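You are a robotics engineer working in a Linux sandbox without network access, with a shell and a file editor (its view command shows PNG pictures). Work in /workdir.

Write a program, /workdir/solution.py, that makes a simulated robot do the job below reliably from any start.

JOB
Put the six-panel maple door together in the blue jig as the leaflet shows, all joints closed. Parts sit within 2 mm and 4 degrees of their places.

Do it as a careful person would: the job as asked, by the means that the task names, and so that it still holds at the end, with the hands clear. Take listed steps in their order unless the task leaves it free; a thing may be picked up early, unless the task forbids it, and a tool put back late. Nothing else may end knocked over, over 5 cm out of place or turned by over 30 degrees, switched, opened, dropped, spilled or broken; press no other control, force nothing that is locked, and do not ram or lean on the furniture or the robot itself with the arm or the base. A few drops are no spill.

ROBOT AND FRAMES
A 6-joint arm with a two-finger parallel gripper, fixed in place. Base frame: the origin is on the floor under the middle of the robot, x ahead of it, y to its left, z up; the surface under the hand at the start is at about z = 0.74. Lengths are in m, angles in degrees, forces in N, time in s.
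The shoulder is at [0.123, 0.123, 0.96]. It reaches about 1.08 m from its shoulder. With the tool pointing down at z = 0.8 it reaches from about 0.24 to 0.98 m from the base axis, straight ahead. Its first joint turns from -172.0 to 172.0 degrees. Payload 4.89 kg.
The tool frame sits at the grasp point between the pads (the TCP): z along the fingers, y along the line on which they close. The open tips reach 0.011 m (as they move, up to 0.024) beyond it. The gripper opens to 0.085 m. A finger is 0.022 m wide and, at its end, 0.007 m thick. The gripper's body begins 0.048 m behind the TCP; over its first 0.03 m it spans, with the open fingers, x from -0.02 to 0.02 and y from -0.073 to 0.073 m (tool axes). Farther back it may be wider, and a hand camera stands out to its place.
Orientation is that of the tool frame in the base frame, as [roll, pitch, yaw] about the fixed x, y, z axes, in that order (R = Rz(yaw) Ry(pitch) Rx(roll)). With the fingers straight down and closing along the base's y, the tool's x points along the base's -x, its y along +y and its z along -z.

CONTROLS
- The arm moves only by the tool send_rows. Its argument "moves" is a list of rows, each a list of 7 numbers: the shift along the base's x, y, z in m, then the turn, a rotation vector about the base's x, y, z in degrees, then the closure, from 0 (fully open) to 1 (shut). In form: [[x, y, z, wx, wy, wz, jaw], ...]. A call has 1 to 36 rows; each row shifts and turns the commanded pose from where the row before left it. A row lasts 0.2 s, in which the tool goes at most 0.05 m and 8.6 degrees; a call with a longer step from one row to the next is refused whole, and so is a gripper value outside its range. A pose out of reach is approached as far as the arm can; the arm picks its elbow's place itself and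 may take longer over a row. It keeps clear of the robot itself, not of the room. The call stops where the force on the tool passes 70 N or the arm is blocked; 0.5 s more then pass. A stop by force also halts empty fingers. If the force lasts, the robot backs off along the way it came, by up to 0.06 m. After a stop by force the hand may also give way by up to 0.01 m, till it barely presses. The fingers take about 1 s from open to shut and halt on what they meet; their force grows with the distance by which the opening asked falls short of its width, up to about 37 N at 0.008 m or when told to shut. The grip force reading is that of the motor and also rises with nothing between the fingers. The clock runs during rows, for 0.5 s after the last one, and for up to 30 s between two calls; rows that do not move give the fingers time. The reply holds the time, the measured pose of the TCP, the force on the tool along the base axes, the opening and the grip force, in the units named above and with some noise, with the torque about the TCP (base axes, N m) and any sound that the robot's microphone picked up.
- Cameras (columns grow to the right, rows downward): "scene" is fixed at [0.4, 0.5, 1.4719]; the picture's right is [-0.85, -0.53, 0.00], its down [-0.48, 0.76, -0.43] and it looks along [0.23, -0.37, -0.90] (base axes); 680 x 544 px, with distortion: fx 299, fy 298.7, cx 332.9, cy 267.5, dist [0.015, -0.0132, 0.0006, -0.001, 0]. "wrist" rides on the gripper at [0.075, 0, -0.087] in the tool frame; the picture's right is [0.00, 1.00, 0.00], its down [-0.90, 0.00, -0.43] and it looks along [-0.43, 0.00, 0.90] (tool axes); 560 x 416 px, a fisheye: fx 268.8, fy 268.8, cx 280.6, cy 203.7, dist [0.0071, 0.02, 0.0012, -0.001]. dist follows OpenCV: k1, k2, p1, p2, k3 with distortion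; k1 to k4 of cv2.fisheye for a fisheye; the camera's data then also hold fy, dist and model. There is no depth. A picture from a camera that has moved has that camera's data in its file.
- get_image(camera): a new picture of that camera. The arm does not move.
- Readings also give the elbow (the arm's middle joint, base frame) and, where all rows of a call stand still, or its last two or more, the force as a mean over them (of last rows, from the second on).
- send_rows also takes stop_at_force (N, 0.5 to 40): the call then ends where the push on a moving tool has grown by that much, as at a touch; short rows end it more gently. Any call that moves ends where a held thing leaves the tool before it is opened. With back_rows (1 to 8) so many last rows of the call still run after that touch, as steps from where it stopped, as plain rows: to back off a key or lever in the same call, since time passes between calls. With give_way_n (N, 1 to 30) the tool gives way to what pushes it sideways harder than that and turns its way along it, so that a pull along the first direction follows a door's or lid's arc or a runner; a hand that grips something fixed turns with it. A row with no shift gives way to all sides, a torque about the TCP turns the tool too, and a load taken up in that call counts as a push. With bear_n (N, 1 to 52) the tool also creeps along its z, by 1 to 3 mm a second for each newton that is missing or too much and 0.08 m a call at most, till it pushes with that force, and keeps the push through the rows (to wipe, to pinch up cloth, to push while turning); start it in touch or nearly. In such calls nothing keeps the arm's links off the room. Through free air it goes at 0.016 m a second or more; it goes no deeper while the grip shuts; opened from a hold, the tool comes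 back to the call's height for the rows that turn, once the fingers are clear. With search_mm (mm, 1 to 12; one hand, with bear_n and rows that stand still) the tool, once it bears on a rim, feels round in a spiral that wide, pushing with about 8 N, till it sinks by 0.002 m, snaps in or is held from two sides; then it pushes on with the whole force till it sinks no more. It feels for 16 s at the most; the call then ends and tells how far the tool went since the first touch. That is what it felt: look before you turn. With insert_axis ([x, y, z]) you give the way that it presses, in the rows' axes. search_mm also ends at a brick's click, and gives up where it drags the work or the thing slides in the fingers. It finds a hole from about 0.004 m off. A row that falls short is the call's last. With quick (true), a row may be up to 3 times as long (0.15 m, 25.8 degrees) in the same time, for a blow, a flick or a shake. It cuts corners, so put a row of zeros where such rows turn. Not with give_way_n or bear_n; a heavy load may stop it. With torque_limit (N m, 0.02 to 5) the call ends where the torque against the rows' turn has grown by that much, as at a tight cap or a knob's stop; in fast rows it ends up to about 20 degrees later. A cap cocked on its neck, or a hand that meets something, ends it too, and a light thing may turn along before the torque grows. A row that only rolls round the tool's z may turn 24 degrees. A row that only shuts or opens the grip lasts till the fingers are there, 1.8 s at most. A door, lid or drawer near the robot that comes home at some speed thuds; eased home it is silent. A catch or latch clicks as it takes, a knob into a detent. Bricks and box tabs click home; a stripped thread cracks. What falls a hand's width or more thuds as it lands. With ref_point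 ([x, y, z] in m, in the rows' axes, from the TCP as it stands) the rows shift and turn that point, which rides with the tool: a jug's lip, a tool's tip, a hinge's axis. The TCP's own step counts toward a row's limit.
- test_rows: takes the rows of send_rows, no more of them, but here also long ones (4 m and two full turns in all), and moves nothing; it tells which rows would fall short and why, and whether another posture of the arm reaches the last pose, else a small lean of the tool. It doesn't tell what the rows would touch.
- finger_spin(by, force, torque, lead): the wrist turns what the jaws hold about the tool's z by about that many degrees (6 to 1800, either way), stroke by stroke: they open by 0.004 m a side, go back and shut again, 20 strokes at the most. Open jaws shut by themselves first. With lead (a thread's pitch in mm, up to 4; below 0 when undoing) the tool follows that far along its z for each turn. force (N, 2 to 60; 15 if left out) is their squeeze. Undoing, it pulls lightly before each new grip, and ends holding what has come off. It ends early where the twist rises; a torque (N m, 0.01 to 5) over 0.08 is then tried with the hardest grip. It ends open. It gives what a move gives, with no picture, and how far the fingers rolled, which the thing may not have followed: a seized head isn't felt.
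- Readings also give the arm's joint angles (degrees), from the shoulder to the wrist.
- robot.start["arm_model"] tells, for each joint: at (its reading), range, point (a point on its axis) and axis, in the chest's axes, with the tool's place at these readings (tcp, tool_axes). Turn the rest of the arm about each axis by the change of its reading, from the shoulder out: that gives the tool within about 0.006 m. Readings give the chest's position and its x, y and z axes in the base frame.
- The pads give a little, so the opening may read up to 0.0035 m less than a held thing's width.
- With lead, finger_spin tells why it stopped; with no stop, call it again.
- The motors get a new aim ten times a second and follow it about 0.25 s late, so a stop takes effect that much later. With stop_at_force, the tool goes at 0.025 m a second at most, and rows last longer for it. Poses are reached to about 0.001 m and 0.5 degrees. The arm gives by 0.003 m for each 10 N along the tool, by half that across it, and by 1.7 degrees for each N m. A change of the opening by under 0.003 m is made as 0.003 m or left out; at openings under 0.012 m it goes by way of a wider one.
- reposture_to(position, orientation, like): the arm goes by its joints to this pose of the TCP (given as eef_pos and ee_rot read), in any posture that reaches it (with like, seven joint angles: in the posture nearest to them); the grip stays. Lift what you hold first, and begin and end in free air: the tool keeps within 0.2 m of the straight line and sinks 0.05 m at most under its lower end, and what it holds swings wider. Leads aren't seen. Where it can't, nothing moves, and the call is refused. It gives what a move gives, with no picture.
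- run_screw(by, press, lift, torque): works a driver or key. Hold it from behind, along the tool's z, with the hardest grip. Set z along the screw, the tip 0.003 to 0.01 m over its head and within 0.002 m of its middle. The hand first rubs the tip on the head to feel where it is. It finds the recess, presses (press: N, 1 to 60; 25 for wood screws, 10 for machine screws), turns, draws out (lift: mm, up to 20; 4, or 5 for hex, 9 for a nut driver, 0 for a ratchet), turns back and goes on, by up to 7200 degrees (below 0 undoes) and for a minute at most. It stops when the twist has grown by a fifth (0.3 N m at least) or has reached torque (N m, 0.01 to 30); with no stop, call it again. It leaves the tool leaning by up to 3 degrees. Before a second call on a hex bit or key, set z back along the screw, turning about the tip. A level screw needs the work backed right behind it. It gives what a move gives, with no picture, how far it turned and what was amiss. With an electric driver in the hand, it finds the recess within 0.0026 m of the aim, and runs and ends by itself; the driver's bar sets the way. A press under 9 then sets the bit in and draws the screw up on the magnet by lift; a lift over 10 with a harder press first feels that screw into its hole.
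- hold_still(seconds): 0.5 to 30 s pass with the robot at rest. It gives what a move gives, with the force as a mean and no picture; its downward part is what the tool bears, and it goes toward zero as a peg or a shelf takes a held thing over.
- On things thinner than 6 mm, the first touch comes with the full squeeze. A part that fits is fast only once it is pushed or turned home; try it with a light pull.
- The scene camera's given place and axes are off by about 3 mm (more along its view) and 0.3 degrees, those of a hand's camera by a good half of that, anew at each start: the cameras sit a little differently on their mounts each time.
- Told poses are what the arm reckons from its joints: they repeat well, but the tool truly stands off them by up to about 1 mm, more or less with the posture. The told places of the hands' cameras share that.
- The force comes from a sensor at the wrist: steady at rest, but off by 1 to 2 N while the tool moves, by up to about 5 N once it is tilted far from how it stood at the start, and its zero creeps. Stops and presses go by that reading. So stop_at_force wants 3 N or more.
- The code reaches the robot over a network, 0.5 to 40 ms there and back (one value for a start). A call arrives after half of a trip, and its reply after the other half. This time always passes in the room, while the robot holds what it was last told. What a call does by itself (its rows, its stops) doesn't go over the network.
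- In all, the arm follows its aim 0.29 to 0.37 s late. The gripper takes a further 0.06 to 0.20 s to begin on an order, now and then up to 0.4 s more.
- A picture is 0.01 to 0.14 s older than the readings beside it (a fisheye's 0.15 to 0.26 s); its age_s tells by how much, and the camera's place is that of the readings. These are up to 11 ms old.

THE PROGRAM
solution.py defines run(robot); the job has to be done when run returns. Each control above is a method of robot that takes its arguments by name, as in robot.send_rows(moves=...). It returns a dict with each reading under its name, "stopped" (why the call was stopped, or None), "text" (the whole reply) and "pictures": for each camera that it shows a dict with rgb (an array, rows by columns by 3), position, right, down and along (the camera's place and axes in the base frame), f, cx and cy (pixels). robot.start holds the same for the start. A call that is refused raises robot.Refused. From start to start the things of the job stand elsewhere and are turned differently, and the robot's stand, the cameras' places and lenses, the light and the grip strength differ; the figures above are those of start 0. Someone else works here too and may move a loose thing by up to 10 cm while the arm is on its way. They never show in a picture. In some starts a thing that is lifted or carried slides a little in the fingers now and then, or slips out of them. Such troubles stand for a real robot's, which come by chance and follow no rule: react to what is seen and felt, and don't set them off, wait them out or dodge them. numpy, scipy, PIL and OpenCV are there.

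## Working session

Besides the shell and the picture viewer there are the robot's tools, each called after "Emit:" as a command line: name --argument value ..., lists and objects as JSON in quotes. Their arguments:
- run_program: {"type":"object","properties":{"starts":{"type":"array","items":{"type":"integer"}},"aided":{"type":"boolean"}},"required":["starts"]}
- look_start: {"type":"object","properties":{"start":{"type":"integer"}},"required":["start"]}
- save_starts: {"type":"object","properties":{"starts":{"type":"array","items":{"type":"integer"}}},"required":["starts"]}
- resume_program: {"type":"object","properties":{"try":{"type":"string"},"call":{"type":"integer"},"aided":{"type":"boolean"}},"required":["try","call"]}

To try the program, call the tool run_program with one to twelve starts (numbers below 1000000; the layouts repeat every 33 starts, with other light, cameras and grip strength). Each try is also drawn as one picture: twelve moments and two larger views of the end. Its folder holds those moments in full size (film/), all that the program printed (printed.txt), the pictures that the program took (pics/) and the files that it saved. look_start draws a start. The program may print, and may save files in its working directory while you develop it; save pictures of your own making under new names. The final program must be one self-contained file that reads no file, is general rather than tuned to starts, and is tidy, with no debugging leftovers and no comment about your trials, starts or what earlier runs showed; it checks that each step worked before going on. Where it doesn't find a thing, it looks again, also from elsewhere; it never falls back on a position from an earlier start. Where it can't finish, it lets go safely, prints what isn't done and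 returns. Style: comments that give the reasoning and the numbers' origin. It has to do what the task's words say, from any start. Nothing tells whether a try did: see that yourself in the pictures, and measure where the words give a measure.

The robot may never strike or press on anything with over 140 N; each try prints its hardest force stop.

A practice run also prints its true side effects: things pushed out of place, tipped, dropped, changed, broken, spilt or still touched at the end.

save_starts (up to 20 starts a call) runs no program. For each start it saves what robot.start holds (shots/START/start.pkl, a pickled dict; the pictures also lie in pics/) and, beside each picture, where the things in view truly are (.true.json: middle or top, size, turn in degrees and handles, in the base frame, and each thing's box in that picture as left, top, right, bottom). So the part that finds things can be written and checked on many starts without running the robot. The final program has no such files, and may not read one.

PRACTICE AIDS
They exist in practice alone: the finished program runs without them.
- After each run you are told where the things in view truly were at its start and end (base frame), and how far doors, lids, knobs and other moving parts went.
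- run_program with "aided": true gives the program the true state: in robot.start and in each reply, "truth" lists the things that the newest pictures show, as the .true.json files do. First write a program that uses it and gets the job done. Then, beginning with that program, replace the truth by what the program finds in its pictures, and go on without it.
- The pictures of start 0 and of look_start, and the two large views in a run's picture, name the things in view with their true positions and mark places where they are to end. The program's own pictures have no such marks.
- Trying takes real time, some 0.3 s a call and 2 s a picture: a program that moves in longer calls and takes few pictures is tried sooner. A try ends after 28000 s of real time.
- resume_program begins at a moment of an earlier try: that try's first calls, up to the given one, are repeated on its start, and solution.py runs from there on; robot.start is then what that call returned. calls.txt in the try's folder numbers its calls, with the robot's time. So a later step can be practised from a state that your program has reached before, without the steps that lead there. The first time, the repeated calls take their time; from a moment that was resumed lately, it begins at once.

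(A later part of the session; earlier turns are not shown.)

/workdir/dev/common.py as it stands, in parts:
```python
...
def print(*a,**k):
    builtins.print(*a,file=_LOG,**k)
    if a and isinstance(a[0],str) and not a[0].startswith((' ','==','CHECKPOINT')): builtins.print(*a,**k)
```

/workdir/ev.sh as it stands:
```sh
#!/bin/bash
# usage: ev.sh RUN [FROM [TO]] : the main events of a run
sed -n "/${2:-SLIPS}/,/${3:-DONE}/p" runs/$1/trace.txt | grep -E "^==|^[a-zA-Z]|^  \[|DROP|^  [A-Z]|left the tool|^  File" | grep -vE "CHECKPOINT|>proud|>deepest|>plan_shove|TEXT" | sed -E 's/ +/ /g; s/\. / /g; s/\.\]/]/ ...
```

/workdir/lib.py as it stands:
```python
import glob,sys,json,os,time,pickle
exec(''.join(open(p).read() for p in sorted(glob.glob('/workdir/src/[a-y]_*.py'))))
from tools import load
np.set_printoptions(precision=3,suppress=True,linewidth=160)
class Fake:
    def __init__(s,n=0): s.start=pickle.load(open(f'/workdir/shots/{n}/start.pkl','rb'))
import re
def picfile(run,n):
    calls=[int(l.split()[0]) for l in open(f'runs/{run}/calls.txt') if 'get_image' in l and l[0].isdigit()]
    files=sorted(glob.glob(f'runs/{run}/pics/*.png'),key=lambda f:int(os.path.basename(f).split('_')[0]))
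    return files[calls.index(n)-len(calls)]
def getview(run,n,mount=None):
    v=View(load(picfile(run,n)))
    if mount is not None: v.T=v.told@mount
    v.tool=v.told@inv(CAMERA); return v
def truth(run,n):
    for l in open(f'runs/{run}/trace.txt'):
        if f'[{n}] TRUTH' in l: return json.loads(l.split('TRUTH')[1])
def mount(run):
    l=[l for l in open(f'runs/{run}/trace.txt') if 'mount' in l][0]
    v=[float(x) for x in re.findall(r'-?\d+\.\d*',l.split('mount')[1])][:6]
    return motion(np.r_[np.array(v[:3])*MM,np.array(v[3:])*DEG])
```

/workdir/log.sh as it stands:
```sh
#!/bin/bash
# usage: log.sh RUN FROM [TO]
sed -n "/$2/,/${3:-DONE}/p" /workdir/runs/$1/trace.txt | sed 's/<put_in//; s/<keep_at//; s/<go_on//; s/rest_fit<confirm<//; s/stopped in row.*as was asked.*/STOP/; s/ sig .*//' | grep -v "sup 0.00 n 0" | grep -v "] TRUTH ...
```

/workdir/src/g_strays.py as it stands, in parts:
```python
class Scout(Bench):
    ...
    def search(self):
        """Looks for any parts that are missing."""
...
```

View /workdir/runs/028_start106/z109_locate.png

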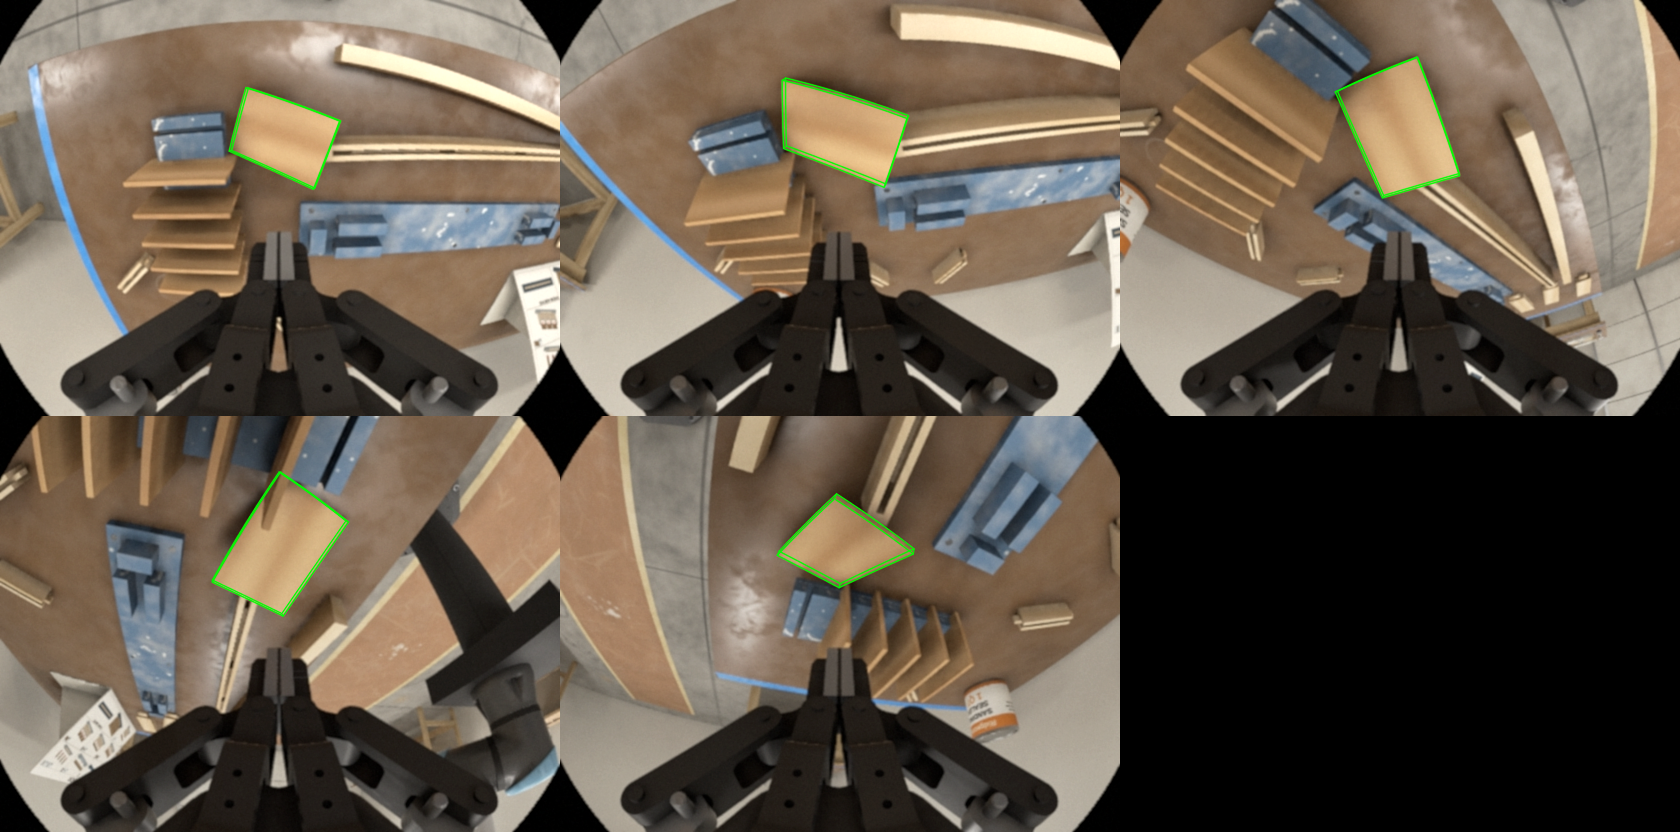

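```bash
cd /workdir && for r in 104 109 113 103; do echo "=========== $r"; ./ev.sh 028_start$r | grep -vE "^==|<proud \[-?[01]\.?[0-9]* -?[01]\.?[0-9]* ?\]|<deepest|>pick .*cost [0-2]\.[0-9] |search_door" | cut -c1-170; done
```

```text
=========== 104
 SLIPS {0: 2.8, 1: 100.9, 14: 2.8}
 [50] DROP stile at [0.7214, 0.2627, 0.87]
the part has slipped out of the fingers
 [51] >forget stile [13 68 109] up [-0 -0 1]
 [60] LOCATE ['stile'] 3 views at [13 0 99] -> None 14s
 [72] LOCATE ['stile'] 5 views at [-2 128 49] -> stile [24 124 23] up [0 -0 1] level err [-0.4 0.6 1.2] tilt 0 40s
 [118] DROP end rail at [0.7734, 0.0346, 0.9692]
the part has slipped out of the fingers
 [119] >set_down [440 -60 10] up [-0 -1 -0]
 [192] >forget middle rail [396 118 10] up [0 1 0]
a rail is not where it was
 [204] LOCATE ['rail'] 5 views at [346 133 48] -> rail [338 118 10] up [0 -1 -0] level err [-0.2 0.7 1.2] tilt 90 22s
 [236] >move_over end rail [435 206 10] up [0 -1 0]
 [245] >set_down [275 175 10] up [0 -1 -0]
 [252] <move_over True 1s
 [626] DROP stile at [0.6066, 0.2412, 0.8721]
the part has slipped out of the fingers
 [627] >forget stile [-9 183 110] up [-0 0 -1]
 [640] LOCATE ['stile'] 5 views at [-8 204 48] -> stile [-11 202 23] up [0 0 -1] level 30s
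DONE
=========== 109
 SLIPS {0: 4.2, 1: 101.0, 14: 102.3}
 [40] DROP stile at [0.7392, 0.2513, 0.8386]
the part has slipped out of the fingers
 [41] >forget stile [0 -0 77] up [-0 -0 1]
 [52] LOCATE ['stile'] 4 views at [2 0 83] -> stile [-4 0 47] up [-0.05 0 1 ] err [-0.8 0.9 -1.1] tilt 3 25s
 [64] LOCATE ['stile'] 5 views at [-27 -25 38] -> stile [-5 0 47] up [0.06 -0 1 ] err [-0.9 0.7 -1.3] tilt 3 29s
 [110] DROP end rail at [0.7214, 0.0328, 0.9284]
the part has slipped out of the fingers
 [111] >set_down [457 -25 9] up [-0 -1 0]
the part has slipped out of the fingers
 [113] >forget end rail [457 -26 69] up [0 -1 0]
 [118] LOCATE ['rail'] 2 views at [484 -8 44] -> None 0s
 [132] LOCATE ['rail'] 5 views at [-657 102 41] -> None 30s
 [143] LOCATE ['rail'] 5 views at [-656 7 43] -> None 24s
 [152] LOCATE ['rail'] 5 views at [-654 -43 43] -> None 25s
 [162] LOCATE ['rail'] 4 views at [400 -10 29] -> rail [489 -28 9] up [-0 -1 -0] level err [-1.3 -0 0.4] tilt 90 19s
 [233] <proud None 0s
 [233] >forget middle rail [-72 1 137] up [-0 0 -1]
the middle rail is not in its place
 [240] LOCATE ['rail'] 3 views at [-73 -0 113] -> rail [-63 -90 33] up [0.04 -0.95 0.31] err [-1.8 0.2 -0.8] tilt 72 16s
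 [243] LOCATE ['rail'] 1 views at [-64 -89 31] -> None 0s
 [246] LOCATE ['rail'] 1 views at [-39 -46 35] -> None 0s
 [254] LOCATE ['rail'] 4 views at [-90 -153 33] -> rail [-63 -90 34] up [0.02 0.95 -0.31] err [-1.4 -0.1 -0.2] tilt 72 19s
 [254] >move_over middle rail [-63 -90 34] up [0.02 0.95 -0.31]
 [262] >set_down [-200 125 9] up [-0 1 0]
 [268] <move_over True 2s
the part has slipped out of the fingers
 [773] >forget stile [-37 187 82] up [-0 0 -1]
 [785] LOCATE ['stile'] 5 views at [-40 164 48] -> stile [-41 151 9] up [-0 1 -0] level err [-1.2 0.3 0.4] tilt 90 31s
 [787] >pick stile [-41 151 9] up [-0 -1 0] cost 5.6 open 63 tool z [-0 -0 -1] y [-0.1 -0.99 0 ]
the part has slipped out of the fingers
 [801] >forget stile [138 254 228] up [0.71 -0.7 0.01]
 [815] LOCATE ['stile'] 5 views at [220 186 44] -> stile [211 164 9] up [0 -1 -0] level err [-1.2 0.5 0.4] tilt 90 30s
 [817] >pick stile [212 164 9] up [0 -1 -0] cost 5.6 open 63 tool z [-0 -0 -1] y [-0.35 0.94 -0 ]
DONE
=========== 113
 SLIPS {0: 0.8, 2: 101.8, 14: 2.9}
 [39] DROP stile at [0.6798, 0.1384, 0.8441]
the part has slipped out of the fingers
 [40] >forget stile [-12 110 83] up [0 -0 1]
 [54] LOCATE ['stile'] 5 views at [-13 114 49] -> stile [-11 109 23] up [-0 0 1] level err [-0.3 1.1 0.1] tilt 0 36s
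 [81] >move_over muntin [-48 -111 15] up [0 0 1]
 [89] >set_down [-100 125 15] up [0 0 1]
 [97] <move_over True 2s
 [97] >move_over muntin [-347 -179 15] up [0 0 1]
 [105] >set_down [-250 125 15] up [0 0 1]
 [111] <move_over True 4s
 [160] DROP middle rail at [0.7742, 0.0779, 0.9283]
the part has slipped out of the fingers
 [161] >set_down [431 30 9] up [0 1 0]
the part has slipped out of the fingers
 [459] >forget muntin [-587 63 75] up [-0 0 1]
 [471] LOCATE ['muntin'] 5 views at [-583 69 52] -> muntin [-581 62 15] up [-0 -0 -1] level err [0.4 1.1 -0.4] tilt 0 18s
 [474] >forget muntin [-581 62 15] up [-0 -0 -1]
a muntin is not where it was
 [487] LOCATE ['muntin'] 5 views at [-645 45 50] -> muntin [-656 30 15] up [-0 0 1] level err [0.7 1.1 -0.4] tilt 0 18s
 [683] DROP stile at [0.6304, 0.1681, 0.9015]
the part has slipped out of the fingers
 [684] >forget stile [17 159 140] up [-0 0 -1]
 [697] LOCATE ['stile'] 5 views at [24 189 48] -> stile [20 187 23] up [0 0 -1] level 33s
DONE
=========== 103
 SLIPS {0: 5.2, 4: 5.8, 8: 7.0}
 [42] DROP stile at [0.6904, 0.1489, 0.8458]
the part has slipped out of the fingers
 [43] >forget stile [-1 -0 85] up [0.01 0 1 ]
 [55] LOCATE ['stile'] 4 views at [1 0 87] -> stile [-0 -0 34] up [-0 -0 1] err [0.4 -0.5 -0 ] tilt 0 34s
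 [66] LOCATE ['stile'] 5 views at [5 -7 43] -> stile [-0 -0 34] up [-0 -0 1] err [0.4 -0.7 -0.2] tilt 0 43s
 [174] DROP end rail at [0.6447, 0.3982, 0.9728]
the part has slipped out of the fingers
 [175] >forget end rail [246 34 210] up [0.2 -0.19 0.96]
 [183] LOCATE ['rail'] 3 views at [245 0 150] -> None 12s
 [191] LOCATE ['rail'] 4 views at [316 22 41] -> rail [308 -15 16] up [0.16 0.99 -0.05] err [0.9 -0.4 -0.6] tilt 93 19s
 [327] DROP muntin at [0.6589, 0.0046, 1.0289]
the part has slipped out of the fingers
 [328] >forget muntin [-145 31 274] up [-0 0 1]
 [340] LOCATE ['muntin'] 4 views at [-145 -0 183] -> None 13s
 [352] LOCATE ['muntin'] 5 views at [-107 180 52] -> muntin [-107 176 9] up [-0 -1 0] level 17s
 [352] >move_over muntin [-107 176 9] up [-0 -1 0]
 [352] <move_over False 2s
 [395] >move_over muntin [-107 176 9] up [-0 -1 0]
 [395] <move_over False 2s
 [442] >move_over muntin [-107 176 9] up [-0 -1 0]
 [442] <move_over False 2s
 [442] >shove muntin [-107 176 9] up [-0 -1 0]
 [442] <plan_shove ('[-107 176 43] up [0 0 -1]', array([-2., -50., 0]), True) 0s
 [449] >forget muntin [-107 176 9] up [-0 -1 0]
 [461] LOCATE ['muntin'] 5 views at [-109 144 49] -> muntin [-109 130 9] up [0 -1 -0] level 20s
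 [461] >pick muntin [-109 130 9] up [0 -1 -0] cost 4.8 open 48 tool z [-0 -0 -1] y [-0.09 -1 0 ]
DONE
```

```bash
cd /workdir && ./log.sh 028_start109 "== 2 middle" "not in its place" | cut -c1-180 | tail -42; ls runs/028_start109/*.png | head -50
```

```text
   [208] fit check_hold<check_hold<insert<p middle rail [0.05 0.47 0.52][ 0.26 -0.02  0.06] sup 0.28 n 35 sc 0.37
   [208] fit check_hold<check_hold<insert<p middle rail [ 0.03  3.12 -0.1 ][ 2.61 -0.1   0.08] sup 0.30 n 30 sc 0.32
   [208] fit check_hold<check_hold<insert<p middle rail [-0.33 -2.74  1.62][-0.92 -0.17 -0.03] sup 0.26 n 33 sc 0.24
   [208] fit check_hold<check_hold<insert<p middle rail [-0.28 -2.65  2.39][-0.04 -0.16 -0.01] sup 0.30 n 35 sc 0.24
   [208] fit check_hold<check_hold<insert<p middle rail [0.14 2.49 1.37][ 2.7  -0.06  0.11] sup 0.22 n 31 sc 0.34
   [208] fit check_hold<check_hold<insert<p middle rail [-0.28 -1.74  4.03][ 2.02 -0.15  0.  ] sup 0.29 n 40 sc 0.26
   [208] fit check_hold<check_hold<insert<p middle rail [-0.11 -0.61  4.06][2.98 0.09 0.06] sup 0.17 n 27 sc 0.33
   [208] HOLD middle rail change [ 1.06 -1.12 13.35][-6.51  0.61  0.1 ] after [ 1.1 -6.8 12.3]
   [208] fit target<insert<g stile [-0.   -0.12  0.01][ 0.   -0.01 -0.  ] sup 0.97 n 320 sc 0.95
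  [208] >deepest 
  [208] <deepest 0.0 0s
   [209] carry<carry<insert<keep err [ 0.5  0.2 -0.4] part [-71.6   0.9 174.6] F [1.9 0.1 0.8] Tq [ 0.2   0.19 -0.23] w 44.7  
   [210] aim_with<insert err [ 0.5  0.1 -0.5] part [-71.6   0.8 172.4] F [2.1 0.2 1. ] Tq [ 0.22  0.2  -0.24] w 44.7  
   [211] go<lower<lower8<insert err [ 0.4 -0.  -0.3] part [-71.7   0.7 170.2] F [ 2.4 -0.1  1.5] Tq [ 0.29  0.22 -0.28] w 44.7  
   [212] go<lower<lower8<insert err [ 0.5 -0.  -0.4] part [-71.6   0.7 168.1] F [2.1 0.3 1.4] Tq [ 0.27  0.19 -0.24] w 44.7  
   [213] go<lower<lower8<insert err [ 0.3 -0.  -0.8] part [-71.8   0.7 165.7] F [2.4 0.  1.4] Tq [ 0.23  0.22 -0.25] w 44.7  
   [214] go<lower<lower8<insert err [ 0.4 -0.2  0.2] part [-71.7   0.5 164.7] F [ 2.4 -0.1  1.3] Tq [ 0.28  0.22 -0.26] w 44.7  
   [215] go<lower<lower8<insert err [ 0.5 -0.3 -0.2] part [-71.6   0.4 162.3] F [2.4 0.3 1.1] Tq [ 0.22  0.23 -0.28] w 44.7  
   [216] go<lower<lower8<insert err [ 0.4 -0.3 -0.6] part [-71.7   0.4 159.9] F [2.3 0.5 1.2] Tq [ 0.18  0.19 -0.23] w 44.7  
   [217] go<lower<lower8<insert err [ 0.6 -0.4  0.1] part [-71.5   0.3 158.6] F [2.2 0.5 1.2] Tq [ 0.19  0.21 -0.26] w 44.7  
   [218] go<lower<lower8<insert err [ 0.6 -0.3 -0.1] part [-71.5   0.4 156.4] F [2.2 0.1 1.3] Tq [ 0.26  0.19 -0.22] w 44.7  
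   [219] go<lower<lower8<insert err [ 0.4  0.5 -0.4] part [-71.7   1.2 154.1] F [2.2 0.5 1.5] Tq [ 0.23  0.19 -0.24] w 44.7  
   [220] go<lower<lower8<insert err [ 0.2  0.3 -0.7] part [-71.9   1.  151.8] F [1.9 0.4 1.1] Tq [ 0.21  0.16 -0.21] w 44.7  
   [221] go<lower<lower8<insert err [0.3 0.5 0. ] part [-71.8   1.2 150.5] F [2.6 0.5 1.5] Tq [ 0.24  0.24 -0.28] w 44.7  
   [222] go<lower<lower8<insert err [ 0.3  0.2 -0.3] part [-71.8   0.8 148.2] F [2.4 0.7 1.2] Tq [ 0.19  0.22 -0.27] w 44.7  
   [223] go<lower<lower8<insert err [ 0.2  0.3 -0.5] part [-71.9   0.9 146. ] F [2.3 0.5 1.3] Tq [ 0.2   0.23 -0.27] w 44.7  
   [224] go<lower<lower8<insert err [0.2 0.3 0.1] part [-71.9   0.9 144.6] F [1.9 0.5 1.2] Tq [ 0.2   0.16 -0.2 ] w 44.7  
   [225] go<lower<lower8<insert err [ 0.2 -0.1 -0.3] part [-71.9   0.5 142.2] F [1.9 0.2 1. ] Tq [ 0.2   0.18 -0.22] w 44.7  
   [226] go<lower<lower8<insert err [ 0.2 -0.  -0.5] part [-71.9   0.6 140. ] F [2.1 0.4 1.2] Tq [ 0.2   0.18 -0.21] w 44.7  
   [227] go<lower<lower8<insert err [ 0.4  0.1 -0.7] part [-71.7   0.7 132.3] F [2.7 0.5 1. ] Tq [ 0.17  0.25 -0.32] w 44.7  
   [228] let_go<lg8<insert err [ 0.5  0.1 -0.6] part [-71.6   0.7 132.4] F [2.8 0.5 1.6] Tq [ 0.2   0.23 -0.3 ] w 59.2  
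   [229] withdraw<let_go<lg8<insert<put err [ 0.1  0.4 -0.4] F [2.8 0.1 1.3] Tq [ 0.13  0.25 -0.32] w 59.2  
  [229] >proud middle rail
   [231] OFF middle rail [0.831, 0.187, 0.774] 91.0 72 [  92.    9. -103.]
   [231] fit proud<inspect middle rail [ 0.   -0.02 -1.96][-0.01 -0.07  0.  ] sup 0.00 n 6 sc 0.07
   [231] fit proud<inspect middle rail [ 0.   -0.   -0.48][-0.   -0.06  0.  ] sup 0.00 n 6 sc 0.07
   [233] OFF middle rail [0.831, 0.187, 0.774] 91.0 72 [  92.    9. -103.]
   [233] fit proud<inspect middle rail [-0.    0.02  1.45][ 0.01  0.   -0.  ] sup 0.00 n 2 sc 0.01
   [233] fit proud<inspect middle rail [ 0.   -0.01 -0.9 ][-0.   -0.14  0.  ] sup 0.00 n 6 sc 0.06
  [233] <proud None 0s
  [233] >forget middle rail [-72.   1. 137.] up [-0.  0. -1.]
the middle rail is not in its place; trying again
runs/028_start109/film.png
runs/028_start109/z052_locate.png
runs/028_start109/z064_locate.png
runs/028_start109/z079_hold.png
runs/028_start109/z092_proud.png
runs/028_start109/z107_hold.png
runs/028_start109/z118_locate.png
runs/028_start109/z132_locate.png
runs/028_start109/z143_locate.png
runs/028_start109/z152_locate.png
runs/028_start109/z162_locate.png
runs/028_start109/z174_hold.png
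runs/028_start109/z197_proud.png
runs/028_start109/z208_hold.png
runs/028_start109/z231_proud.png
runs/028_start109/z233_proud.png
runs/028_start109/z240_locate.png
runs/028_start109/z243_locate.png
runs/028_start109/z246_locate.png
runs/028_start109/z254_locate.png
runs/028_start109/z264_hold.png
runs/028_start109/z279_hold.png
runs/028_start109/z297_proud.png
runs/028_start109/z308_hold.png
runs/028_start109/z327_proud.png
runs/028_start109/z338_hold.png
runs/028_start109/z349_hold.png
runs/028_start109/z369_proud.png
runs/028_start109/z380_hold.png
runs/028_start109/z407_proud.png
runs/028_start109/z418_hold.png
runs/028_start109/z437_proud.png
runs/028_start109/z448_hold.png
runs/028_start109/z467_proud.png
runs/028_start109/z479_hold.png
runs/028_start109/z509_proud.png
runs/028_start109/z521_hold.png
runs/028_start109/z577_hold.png
runs/028_start109/z610_proud.png
runs/028_start109/z622_hold.png
runs/028_start109/z652_proud.png
runs/028_start109/z663_hold.png
runs/028_start109/z688_proud.png
runs/028_start109/z699_hold.png
runs/028_start109/z724_proud.png
runs/028_start109/z736_hold.png
runs/028_start109/z762_proud.png
runs/028_start109/z785_locate.png
runs/028_start109/z815_locate.png
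runs/028_start109/z834_hold.png
```

```bash
cd /workdir && ./log.sh 028_start109 "== 2 middle" "HOLD" | cut -c1-180 | head -40; ./log.sh 028_start109 "== 2 middle" "HOLD" | grep "\[208\] fit" | awk '{print $NF}' | sort -n | tail -3
```

```text
== 2 middle rail
  [197] >pick middle rail [442.  55.   9.] up [0. 1. 0.] cost 0.2 open 63 tool z [ 0.71 -0.03 -0.71] y [-0.04 -1.    0.  ]
   [198] pick<pick8 err [ 0.3  0.2 -0.3] F [ 1.7 -0.1  1.4] Tq [ 0.16  0.18 -0.16] w 63.3  
   [200] fit verify<pick middle rail [-0.23 -0.53 -0.02][0.   0.05 0.  ] sup 0.94 n 101 sc 0.92
   [201] pick<pick8 err [-0.1 -0.1 -0. ] F [-0.   0.7  0.5] Tq [-0.11  0.1  -0.05] w 63.3  
   [202] fit verify<pick middle rail [-0.04 -0.68  0.02][0.   0.01 0.  ] sup 1.00 n 99 sc 0.93
   [203] pick<pick8 err [-0.3  0.1 -0.1] F [0.4 0.8 0.2] Tq [-0.14  0.08 -0.05] w 63.3  
   [204] pick<pick8 err [-0.3  0.2 -0. ] F [0.3 0.6 0.4] Tq [-0.14 -0.04 -0.02] w 45.2  
   [205] carry<carry<pick<pick8 err [ 0.1  0.  -0.6] part [442.1  55.1  68.7] F [ 0.2  1.  -0.9] Tq [-0.14  0.04 -0.06] w 45.2  
   [207] carry<carry<insert<keep err [ 0.1 -0.   0.2] part [-71.9   0.7 179.3] F [1.7 0.  1.2] Tq [ 0.24  0.18 -0.18] w 44.7  
   [208] held truth-mine (door) [ 0.  -7.9 -1.1] 90.0 4
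   [208] OFF middle rail [0.746, 0.178, 0.918] 90.0 4 [ 8.  0. -1.]
   [208] fit check_hold<check_hold<insert<p middle rail [ 1.01 -0.07  0.29][-0.27  0.63  0.07] sup 0.38 n 31 sc 0.18
   [208] fit check_hold<check_hold<insert<p middle rail [ 0.06 -0.2   1.8 ][-0.63  0.1   0.01] sup 0.34 n 25 sc 0.27
   [208] fit check_hold<check_hold<insert<p middle rail [-0.17 -0.95 -0.68][-0.9   0.29 -0.05] sup 0.35 n 35 sc 0.32
   [208] fit check_hold<check_hold<insert<p middle rail [-0.06 -1.13 -1.09][-1.66  0.26 -0.03] sup 0.54 n 44 sc 0.35
   [208] fit check_hold<check_hold<insert<p middle rail [-0.08 -3.09 -0.72][-3.02  0.26 -0.04] sup 0.51 n 42 sc 0.35
   [208] fit check_hold<check_hold<insert<p middle rail [ 0.03 -3.91 -1.72][-4.09  0.27 -0.04] sup 0.57 n 46 sc 0.34
   [208] fit check_hold<check_hold<insert<p middle rail [-0.01  1.79  0.81][ 2.31 -0.18  0.05] sup 0.48 n 42 sc 0.33
   [208] fit check_hold<check_hold<insert<p middle rail [-0.02  1.44  0.75][ 1.82 -0.11  0.04] sup 0.48 n 41 sc 0.33
   [208] fit check_hold<check_hold<insert<p middle rail [-0.31  0.08  1.75][ 1.5   0.07 -0.03] sup 0.51 n 41 sc 0.34
   [208] fit check_hold<check_hold<insert<p middle rail [-0.28 -0.69  0.67][-0.06  0.15 -0.06] sup 0.41 n 34 sc 0.32
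   [208] fit check_hold<check_hold<insert<p middle rail [ 0.1  -2.62  0.2 ][-1.9  -0.03  0.03] sup 0.17 n 27 sc 0.35
   [208] fit check_hold<check_hold<insert<p middle rail [-0.1  -0.12  1.01][1.04 0.19 0.01] sup 0.37 n 27 sc 0.27
   [208] fit check_hold<check_hold<insert<p middle rail [-0.22  1.09 -0.57][ 1.03  0.11 -0.01] sup 0.35 n 30 sc 0.30
   [208] fit check_hold<check_hold<insert<p middle rail [-0.1   0.38  2.39][0.88 0.29 0.01] sup 0.35 n 29 sc 0.29
   [208] fit check_hold<check_hold<insert<p middle rail [ 0.19  2.43 -1.24][ 0.49 -0.03  0.09] sup 0.23 n 32 sc 0.35
   [208] fit check_hold<check_hold<insert<p middle rail [0.05 0.47 0.52][ 0.26 -0.02  0.06] sup 0.28 n 35 sc 0.37
   [208] fit check_hold<check_hold<insert<p middle rail [ 0.03  3.12 -0.1 ][ 2.61 -0.1   0.08] sup 0.30 n 30 sc 0.32
   [208] fit check_hold<check_hold<insert<p middle rail [-0.33 -2.74  1.62][-0.92 -0.17 -0.03] sup 0.26 n 33 sc 0.24
   [208] fit check_hold<check_hold<insert<p middle rail [-0.28 -2.65  2.39][-0.04 -0.16 -0.01] sup 0.30 n 35 sc 0.24
   [208] fit check_hold<check_hold<insert<p middle rail [0.14 2.49 1.37][ 2.7  -0.06  0.11] sup 0.22 n 31 sc 0.34
   [208] fit check_hold<check_hold<insert<p middle rail [-0.28 -1.74  4.03][ 2.02 -0.15  0.  ] sup 0.29 n 40 sc 0.26
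   [208] fit check_hold<check_hold<insert<p middle rail [-0.11 -0.61  4.06][2.98 0.09 0.06] sup 0.17 n 27 sc 0.33
   [208] HOLD middle rail change [ 1.06 -1.12 13.35][-6.51  0.61  0.1 ] after [ 1.1 -6.8 12.3]
0.35
0.35
0.37
```

View /workdir/runs/028_start109/z208_hold.png

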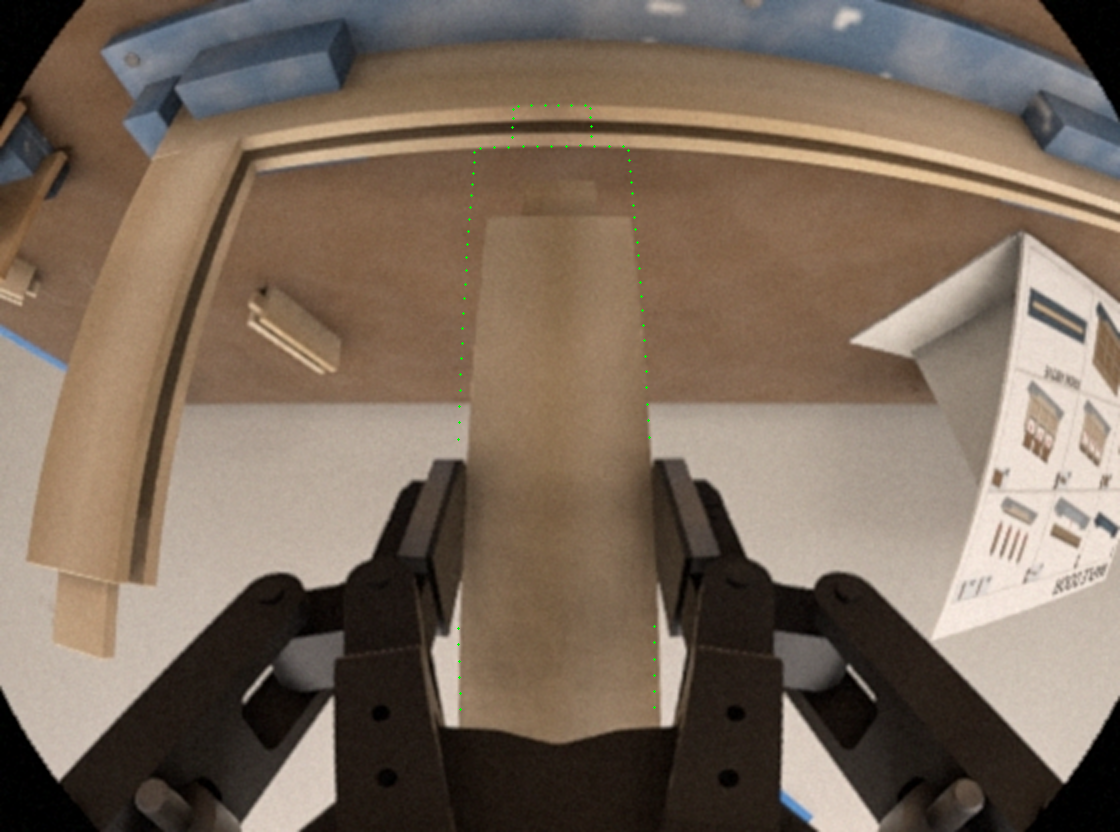

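```bash
cd /workdir && ls runs | cut -d_ -f1 | uniq -c | tr '\n' ';'; echo; ls runs/*/h*.pkl | cut -d/ -f2 | cut -d_ -f1 | uniq -c | tr '\n' ';'; ls t_*.py; du -sh runs; df -h . | tail -1; cat t_hold.py 2>/dev/null | head -50
```

```text
      1 002;      1 003;      1 004;      1 005;      1 006;      1 007;      1 008;     12 009;      1 010;      1 011;      1 012;      1 013;      1 014;      8 015;      1 016;      6 017;      1 018;      1 019;      1 020;      6 021;     10 022;     12 023;     12 024;     12 025;      1 026;      1 027;     12 028;      1 029;      1 030;      1 031;
      1 008;    141 022;     45 023;     69 024;    216 025;    169 028;t_arm.py
t_cal.py
t_ck.py
t_col.py
t_col2.py
t_col3.py
t_col4.py
t_det.py
t_det2.py
t_drop.py
t_face.py
t_fence.py
t_fence2.py
t_fence3.py
t_find.py
t_flat.py
t_hold.py
t_hold2.py
t_hold3.py
t_jig.py
t_mask.py
t_mun.py
t_nudge.py
t_one.py
t_plan.py
t_plan2.py
t_plan3.py
t_plan4.py
t_prof.py
t_reach.py
t_rep.py
t_route.py
t_sh.py
t_stray.py
t_view.py
5.9G	runs
/dev/vda        252G  8.0G   74G  10% /
from lib import *
exec(open('dev/common.py').read())
S={s.name:s for s in list(globals().values()) if isinstance(s,Shape)}
def cases(pat='runs/022_*/h*.pkl'):
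    for f in sorted(glob.glob(pat)):
        d=pickle.load(open(f,'rb'))
        v=object.__new__(View); v.__dict__.update(d['view']); v.rgb=d['rgb'].astype(np.float32); v.smooth=cv2.GaussianBlur(v.rgb,(0,0),0.6)
        yield f,v,S[d['shape']],d['hold'],[(S[n],T) for n,T in d['others']],d['truth'],d['jig']
if __name__=='__main__':
    for f,v,shape,hold,others,t,jig in cases('runs/022_start1[02]/h2*.pkl'):
        print(f,t); print(diff(np.eye(4),hold))
```

```bash
cd /workdir && cat lib.py; cat t_hold3.py; grep -H "HOLD" runs/02[23458]*/trace.txt | python3 -c "
import sys,re,numpy as np
n=0;rows=[]
for l in sys.stdin:
    m=re.search(r'runs/(\S+)/trace.txt: +\[(\d+)\] HOLD (.*) change \[(.*?)\]\[(.*?)\] after ?(\[.*\])?',l)
    if not m: continue
    n+=1
    ch=np.array(m[4].split(),float); ro=np.array(m[5].split(),float); af=np.array(m[6][1:-1].split(),float) if m[6] else None
    if np.abs(ch).max()>2.5 or np.abs(ro).max()>2 or (af is not None and np.abs(af).max()>2.2): print(m[1],m[2],m[3],ch,ro,af)
print(n)
"
```

```text
import glob,sys,json,os,time,pickle
exec(''.join(open(p).read() for p in sorted(glob.glob('/workdir/src/[a-y]_*.py'))))
from tools import load
np.set_printoptions(precision=3,suppress=True,linewidth=160)
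class Fake:
    def __init__(s,n=0): s.start=pickle.load(open(f'/workdir/shots/{n}/start.pkl','rb'))
import re
def picfile(run,n):
    calls=[int(l.split()[0]) for l in open(f'runs/{run}/calls.txt') if 'get_image' in l and l[0].isdigit()]
    files=sorted(glob.glob(f'runs/{run}/pics/*.png'),key=lambda f:int(os.path.basename(f).split('_')[0]))
    return files[calls.index(n)-len(calls)]
def getview(run,n,mount=None):
    v=View(load(picfile(run,n)))
    if mount is not None: v.T=v.told@mount
    v.tool=v.told@inv(CAMERA); return v
def truth(run,n):
    for l in open(f'runs/{run}/trace.txt'):
        if f'[{n}] TRUTH' in l: return json.loads(l.split('TRUTH')[1])
def mount(run):
    l=[l for l in open(f'runs/{run}/trace.txt') if 'mount' in l][0]
    v=[float(x) for x in re.findall(r'-?\d+\.\d*',l.split('mount')[1])][:6]
    return motion(np.r_[np.array(v[:3])*MM,np.array(v[3:])*DEG])
from t_hold import *
last=None
for f,v,shape,hold,others,t,jig in cases():
    n=int(f[-7:-4]); run=f.split('/')[1]
    hold=last[3] if last and last[0]==run and last[2]==shape and n-last[1]<20 else hold
    last=(run,n,shape,hold)
    if shape is not PANEL or not t: continue
    T=v.tool@hold; e=jig[:3,:3].T@(np.array(t['centre'])-T[:3,3])*1e3
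    pads=v.tool@shift(0,0,0.01)
    fit=Fit([v],shape,T,spread(0.5,0.5,0.1,0.5,0.3,0.5),others,sides=True,frame=pads)
    o=Outline(v,shape,fit.T,others,True); o.measure(1.5)
    P=apply(inv(v.tool)@fit.T,o.points); d=np.linalg.norm(P-CAMERA[:3,3],axis=1)
    s=''
    for a in (0,2):
        m=(o.direction==a)&o.found
        if m.sum()>4:
            s+=f' dir{a} n{m.sum():2d} {sum(np.median((o.offset*d/0.2688)[m&(o.points[:,1]*k>0)]) for k in (-1,1)):5.2f}'
    m=o.direction==1
    print(f[9:],np.round(e,1),s,'| across',[(int(x*1e3),round(float(w),1),round(float(off),1)) for x,w,off in list(zip(P[m,0],o.weight[m],o.offset[m]))[::2]])
022_start1 69 end rail [-0.56  2.64  0.78] [-0.08 -0.1  -0.12] [ 0.1  2.3 -0.1]
022_start1 127 middle rail [ 0.5  -3.21  0.89] [-0.22  0.16  0.03] [-0.1  1.3 -1.6]
022_start1 187 panel [ 0.16  0.06 -3.36] [0.49 1.06 0.22] [-0.7  0.9  1.9]
022_start1 257 panel [-0.14  0.23  0.07] [-0.37 -0.02  0.15] [ 1.  -0.8 -3.9]
022_start10 197 panel [-4.12 -0.09 -4.03] [-0.14  4.45  0.19] [5.  0.1 3.5]
022_start10 210 panel [-0.05 -0.03  0.05] [-0.    0.04  0.03] [5.  1.2 3. ]
022_start10 222 panel [0.01 0.12 0.04] [ 0.01  0.02 -0.11] [5.5 0.2 3.1]
022_start10 235 panel [-0.16 -0.04  0.07] [-0.    0.03  0.04] [5.9 0.9 3.2]
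022_start10 291 panel [-0.86 -0.19 -2.19] [-0.01  2.54 -0.09] [ 0.6  0.6 -0.7]
022_start10 546 panel [-4.13  0.01 -5.59] [-0.15  3.98  0.16] [4.5 0.8 4.5]
022_start10 558 panel [-0.18  0.02  0.06] [-0.   -0.02  0.05] [5.  0.5 4.3]
022_start10 572 panel [-0.23 -0.01  0.06] [ 0.   -0.03 -0.02] [4.8 0.4 5.1]
022_start10 585 panel [-0.34  0.01  0.07] [-0.   -0.07 -0.02] [6.3 0.3 4.8]
022_start10 599 panel [-0.61  0.02  0.11] [-0.   -0.16 -0.02] [6.7 0.7 5.4]
022_start10 611 panel [-0.08 -0.01  0.05] [ 0.   -0.04 -0.01] [6.7 0.2 4.6]
022_start11 419 panel [-4.99 -0.16 -6.93] [0.33 5.47 0.19] [ 5.5 -0.   6.9]
022_start12 64 muntin [  0.72  -0.16 -17.48] [-0.06  6.77 -0.15] [ 1.  -0.2 -4.1]
022_start12 97 end rail [-0.28  5.08  0.18] [-4.17 -0.94  0.03] [-0.  -0.5  0.7]
022_start12 229 panel [ 2.92 -0.02  0.65] [-0.11 -4.04  0.35] [ 0.  -0.4 -5.9]
022_start12 297 panel [ 2.64 -0.07 -1.1 ] [-0.06 -3.12  0.19] [-1.3  0.  -1.7]
022_start12 370 muntin [ 0.01  0.11 -3.06] [-0.35 -0.64  0.2 ] [-1.2 -0.5  1.4]
022_start14 173 end rail [0.61 0.79 0.85] [0.49 0.46 0.04] [ 1.2 -5.4  0.1]
022_start14 188 end rail [0.02 0.29 0.53] [ 0.26 -0.09 -0.02] [ 1.  -4.5 -0.6]
022_start14 218 panel [-1.5   0.02 -1.54] [0.4  1.79 0.25] [ 2.6 -0.2  1.8]
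022_start14 288 panel [-2.13  0.18 -4.24] [0.   4.8  0.07] [ 0.4 -0.7  1.1]
022_start16 84 end rail [0.33 0.91 2.7 ] [-0.14 -0.17 -0.09] [-0.7 -0.1  0.1]
022_start16 115 middle rail [-0.49 -3.48  1.22] [ 1.77  0.36 -0.01] [-1.4 -0.5  0.2]
022_start16 146 middle rail [-0.17 -2.13  5.44] [-0.55  0.09 -0.01] [-1.   0.7 -0.3]
022_start16 208 panel [ 0.52 -0.13 -3.1 ] [ 0.14 -3.1   0.07] [-0.4  0.8  1. ]
022_start16 310 muntin [-0.05  0.13 -2.47] [-0.19  2.26 -0.  ] [-0.6  0.3  1.1]
022_start16 486 panel [-0.83 -0.24 -5.09] [-0.02  0.49  0.08] [ 0.3 -0.2  1.5]
022_start16 522 panel [-0.92 -0.29 -4.61] [-0.12  0.32  0.14] [ 0.2 -0.1  1.5]
022_start5 70 end rail [-0.11  3.55 -0.34] [-3.59 -0.12  0.03] [-0.5  0.4  0.6]
022_start5 502 panel [-0.13 -0.17 -9.97] [-0.46 -0.47  0.25] [-0.6  0.7  1. ]
022_start7 368 muntin [ 0.48 -0.01  1.88] [0.14 7.12 0.01] [-1.   0.4  2. ]
023_start12 79 end rail [0.02 3.21 3.04] [-1.53  0.01 -0.04] [-0.4  0.2  0.2]
023_start12 118 middle rail [ 0.01 -4.97  3.09] [ 1.45 -0.01 -0.05] [-0.5  0.4 -0.7]
023_start2 89 muntin [-2.48  0.08  2.57] [-0.08  1.21 -0.19] [2.3 0.2 1.2]
024_start36 89 end rail [-1.28  1.97 -3.87] [-0.6  -0.17  0.46] [3.1 1.2 0.5]
024_start36 321 panel [ -1.79  -0.19 -13.67] [ 0.02 -0.72  0.1 ] [ 2.6  0.4 13. ]
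025_start66 381 panel [-1.75 -0.07 -5.27] [-0.19  1.17  0.07] [ 2.1 -0.6  2.5]
025_start67 467 muntin [-0.96 -0.12 -3.6 ] [-0.18  4.87  0.03] [-0.4  0.1  0.2]
025_start70 302 panel [ -1.9   -0.14 -13.07] [-0.19  1.04 -0.02] [1.2 0.1 2.3]
025_start70 370 muntin [ 0.44 -2.98  0.04] [-0.03 -0.09  1.82] [0.1 0.6 0.1]
025_start70 642 panel [-0.72  0.05 -3.67] [ 0.2  -0.11 -0.12] [-0.3  0.4  0.4]
025_start72 127 middle rail [ 0.37 -1.06 -5.3 ] [0.38 0.15 0.  ] [-0.3  0.4 -0.3]
025_start72 238 panel [-1.   -0.02 -8.04] [ 0.26 -0.37 -0.15] [ 0.5 -0.1  5.6]
025_start72 449 muntin [-1.06  0.49 -1.04] [ 0.11 -2.67 -0.06] None
025_start78 134 middle rail [-0.25 -5.27  3.59] [ 1.68  0.02 -0.01] [-0.1  0.3 -0.5]
025_start80 289 panel [-0.82 -0.23 -1.92] [-0.19  1.   -0.04] [2.4 0.5 2.6]
028_start100 319 panel [-2.58 -0.27 -9.75] [-0.26  1.63 -0.11] [1.4 0.6 3.4]
028_start100 335 panel [-0.06 -0.04 -0.04] [0.   0.17 0.08] [1.8 0.5 2.6]
028_start100 353 panel [-0.1  -0.01 -0.03] [-0.    0.02  0.04] [1.3 0.1 3.6]
028_start100 368 panel [-0.06 -0.03 -0.08] [-0.   -0.   -0.01] [2.  0.8 3.6]
028_start100 384 panel [-0.01  0.05 -0.04] [-0.01 -0.   -0.03] [1.8 0.2 3.8]
028_start100 399 panel [-0.03 -0.04 -0.05] [-0.    0.03 -0.  ] [2.2 0.4 3. ]
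028_start100 469 muntin [-0.38 -2.85  0.24] [-0.01 -0.04  0.05] [0.4 0.3 1.1]
028_start100 486 muntin [-2.39 -3.    0.23] [ 0.03 -0.01 -1.73] [0.1 0.2 1. ]
028_start100 503 muntin [-1.87 -5.    0.18] [ 0.03 -0.03 -0.85] [-0.2 -0.6  1. ]
028_start100 537 muntin [-0.77 -3.86  0.29] [-0.    0.01 -0.22] [0.5 0.3 0.2]
028_start102 91 stile [ -5.07  -0.4  -13.91] [-0.23 -0.44 -0.01] [-5.8  0.3  0.1]
028_start102 145 stile [ -7.02  -0.32 -13.86] [-0.09  0.46 -0.01] [-6.2 -0.   0.1]
028_start102 200 stile [  0.72   0.4  -19.02] [ 0.16  2.17 -0.08] [0.1 0.  0.9]
028_start102 255 stile [  3.64   0.29 -11.85] [ 0.   -0.43 -0.03] [-2.6 -0.7 -0.8]
028_start102 307 stile [  6.41   0.37 -13.05] [ 0.18  0.39 -0.02] [-5.2  0.5  0.4]
028_start102 361 stile [  7.94   0.35 -13.05] [ 0.16  1.82 -0.05] [-4.1  0.6  0.4]
028_start104 121 end rail [-0.74  0.2  30.15] [ 0.56 -0.6   0.03] [ 2.1 -1.2 -0.2]
028_start105 308 panel [-1.89 -0.24 -2.91] [-0.15  1.52  0.13] [1.9 0.6 3.5]
028_start105 320 panel [-0.11  0.04 -0.08] [-0.01  0.11  0.05] [1.7 0.4 3.1]
028_start105 332 panel [ 0.04 -0.01 -0.08] [-0.    0.04  0.07] [1.9 0.2 3.3]
028_start105 345 panel [-0.44  0.   -0.11] [ 0.   -0.16 -0.05] [2.3 0.7 3.5]
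028_start105 359 panel [-0.16  0.02 -0.08] [-0.01  0.1  -0.05] [2.8 0.5 4. ]
028_start105 373 panel [-0.06  0.03 -0.15] [-0.01 -0.   -0.02] [2.8 0.  3.7]
028_start109 174 end rail [0.17 6.27 3.38] [-2.14 -0.07 -0.07] [-0.4 -0.2  0.7]
028_start109 208 middle rail [ 1.06 -1.12 13.35] [-6.51  0.61  0.1 ] [ 1.1 -6.8 12.3]
028_start110 97 stile [ -0.36  -0.24 -11.43] [0.2  6.58 0.32] [ 0.7 -5.3 -1.7]
028_start110 149 stile [  0.75   0.06 -10.35] [0.11 2.8  0.12] [ 1.6 -3.4 -1.1]
028_start110 202 stile [  2.08   0.27 -11.9 ] [ 0.08  1.22 -0.09] [ 0.7 -0.8  0.9]
028_start110 254 stile [  6.88   0.25 -12.69] [ 0.11 -1.01 -0.09] [-4.5 -1.2  0.9]
028_start110 311 stile [ -2.36  -0.13 -13.4 ] [-0.15 -2.81  0.1 ] [ 0.2 -2.1  0. ]
028_start110 363 stile [  7.28   0.23 -12.35] [ 0.09 -0.73 -0.1 ] [-4.9 -1.2  0.5]
028_start111 133 end rail [0.49 0.97 3.62] [ 1.59 -0.04 -0.1 ] [-0.2 -0.2 -1.1]
028_start111 626 panel [-1.43 -0.26 -7.46] [0.35 1.6  0.14] [ 1.7 -0.6  2.2]
028_start113 163 middle rail [ 0.04 -1.16 25.98] [-1.12 -0.    0.03] [ 5.3 -0.2  2. ]
028_start113 269 panel [-0.82 -0.29 -9.63] [-0.18  1.26  0.14] [ 0.1  0.9 -1.6]
028_start113 542 panel [ -0.34   0.07 -12.95] [ 0.13 -0.43 -0.13] [ 0.9 -0.   8.2]
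028_start113 596 panel [-0.32 -0.15 -6.98] [0.04 0.19 0.05] [0.5 0.2 1.6]
028_start113 712 stile [-0.26  0.03  1.02] [ 0.01 -1.22  0.2 ] [-0.6 -0.5 -3.1]
640
```

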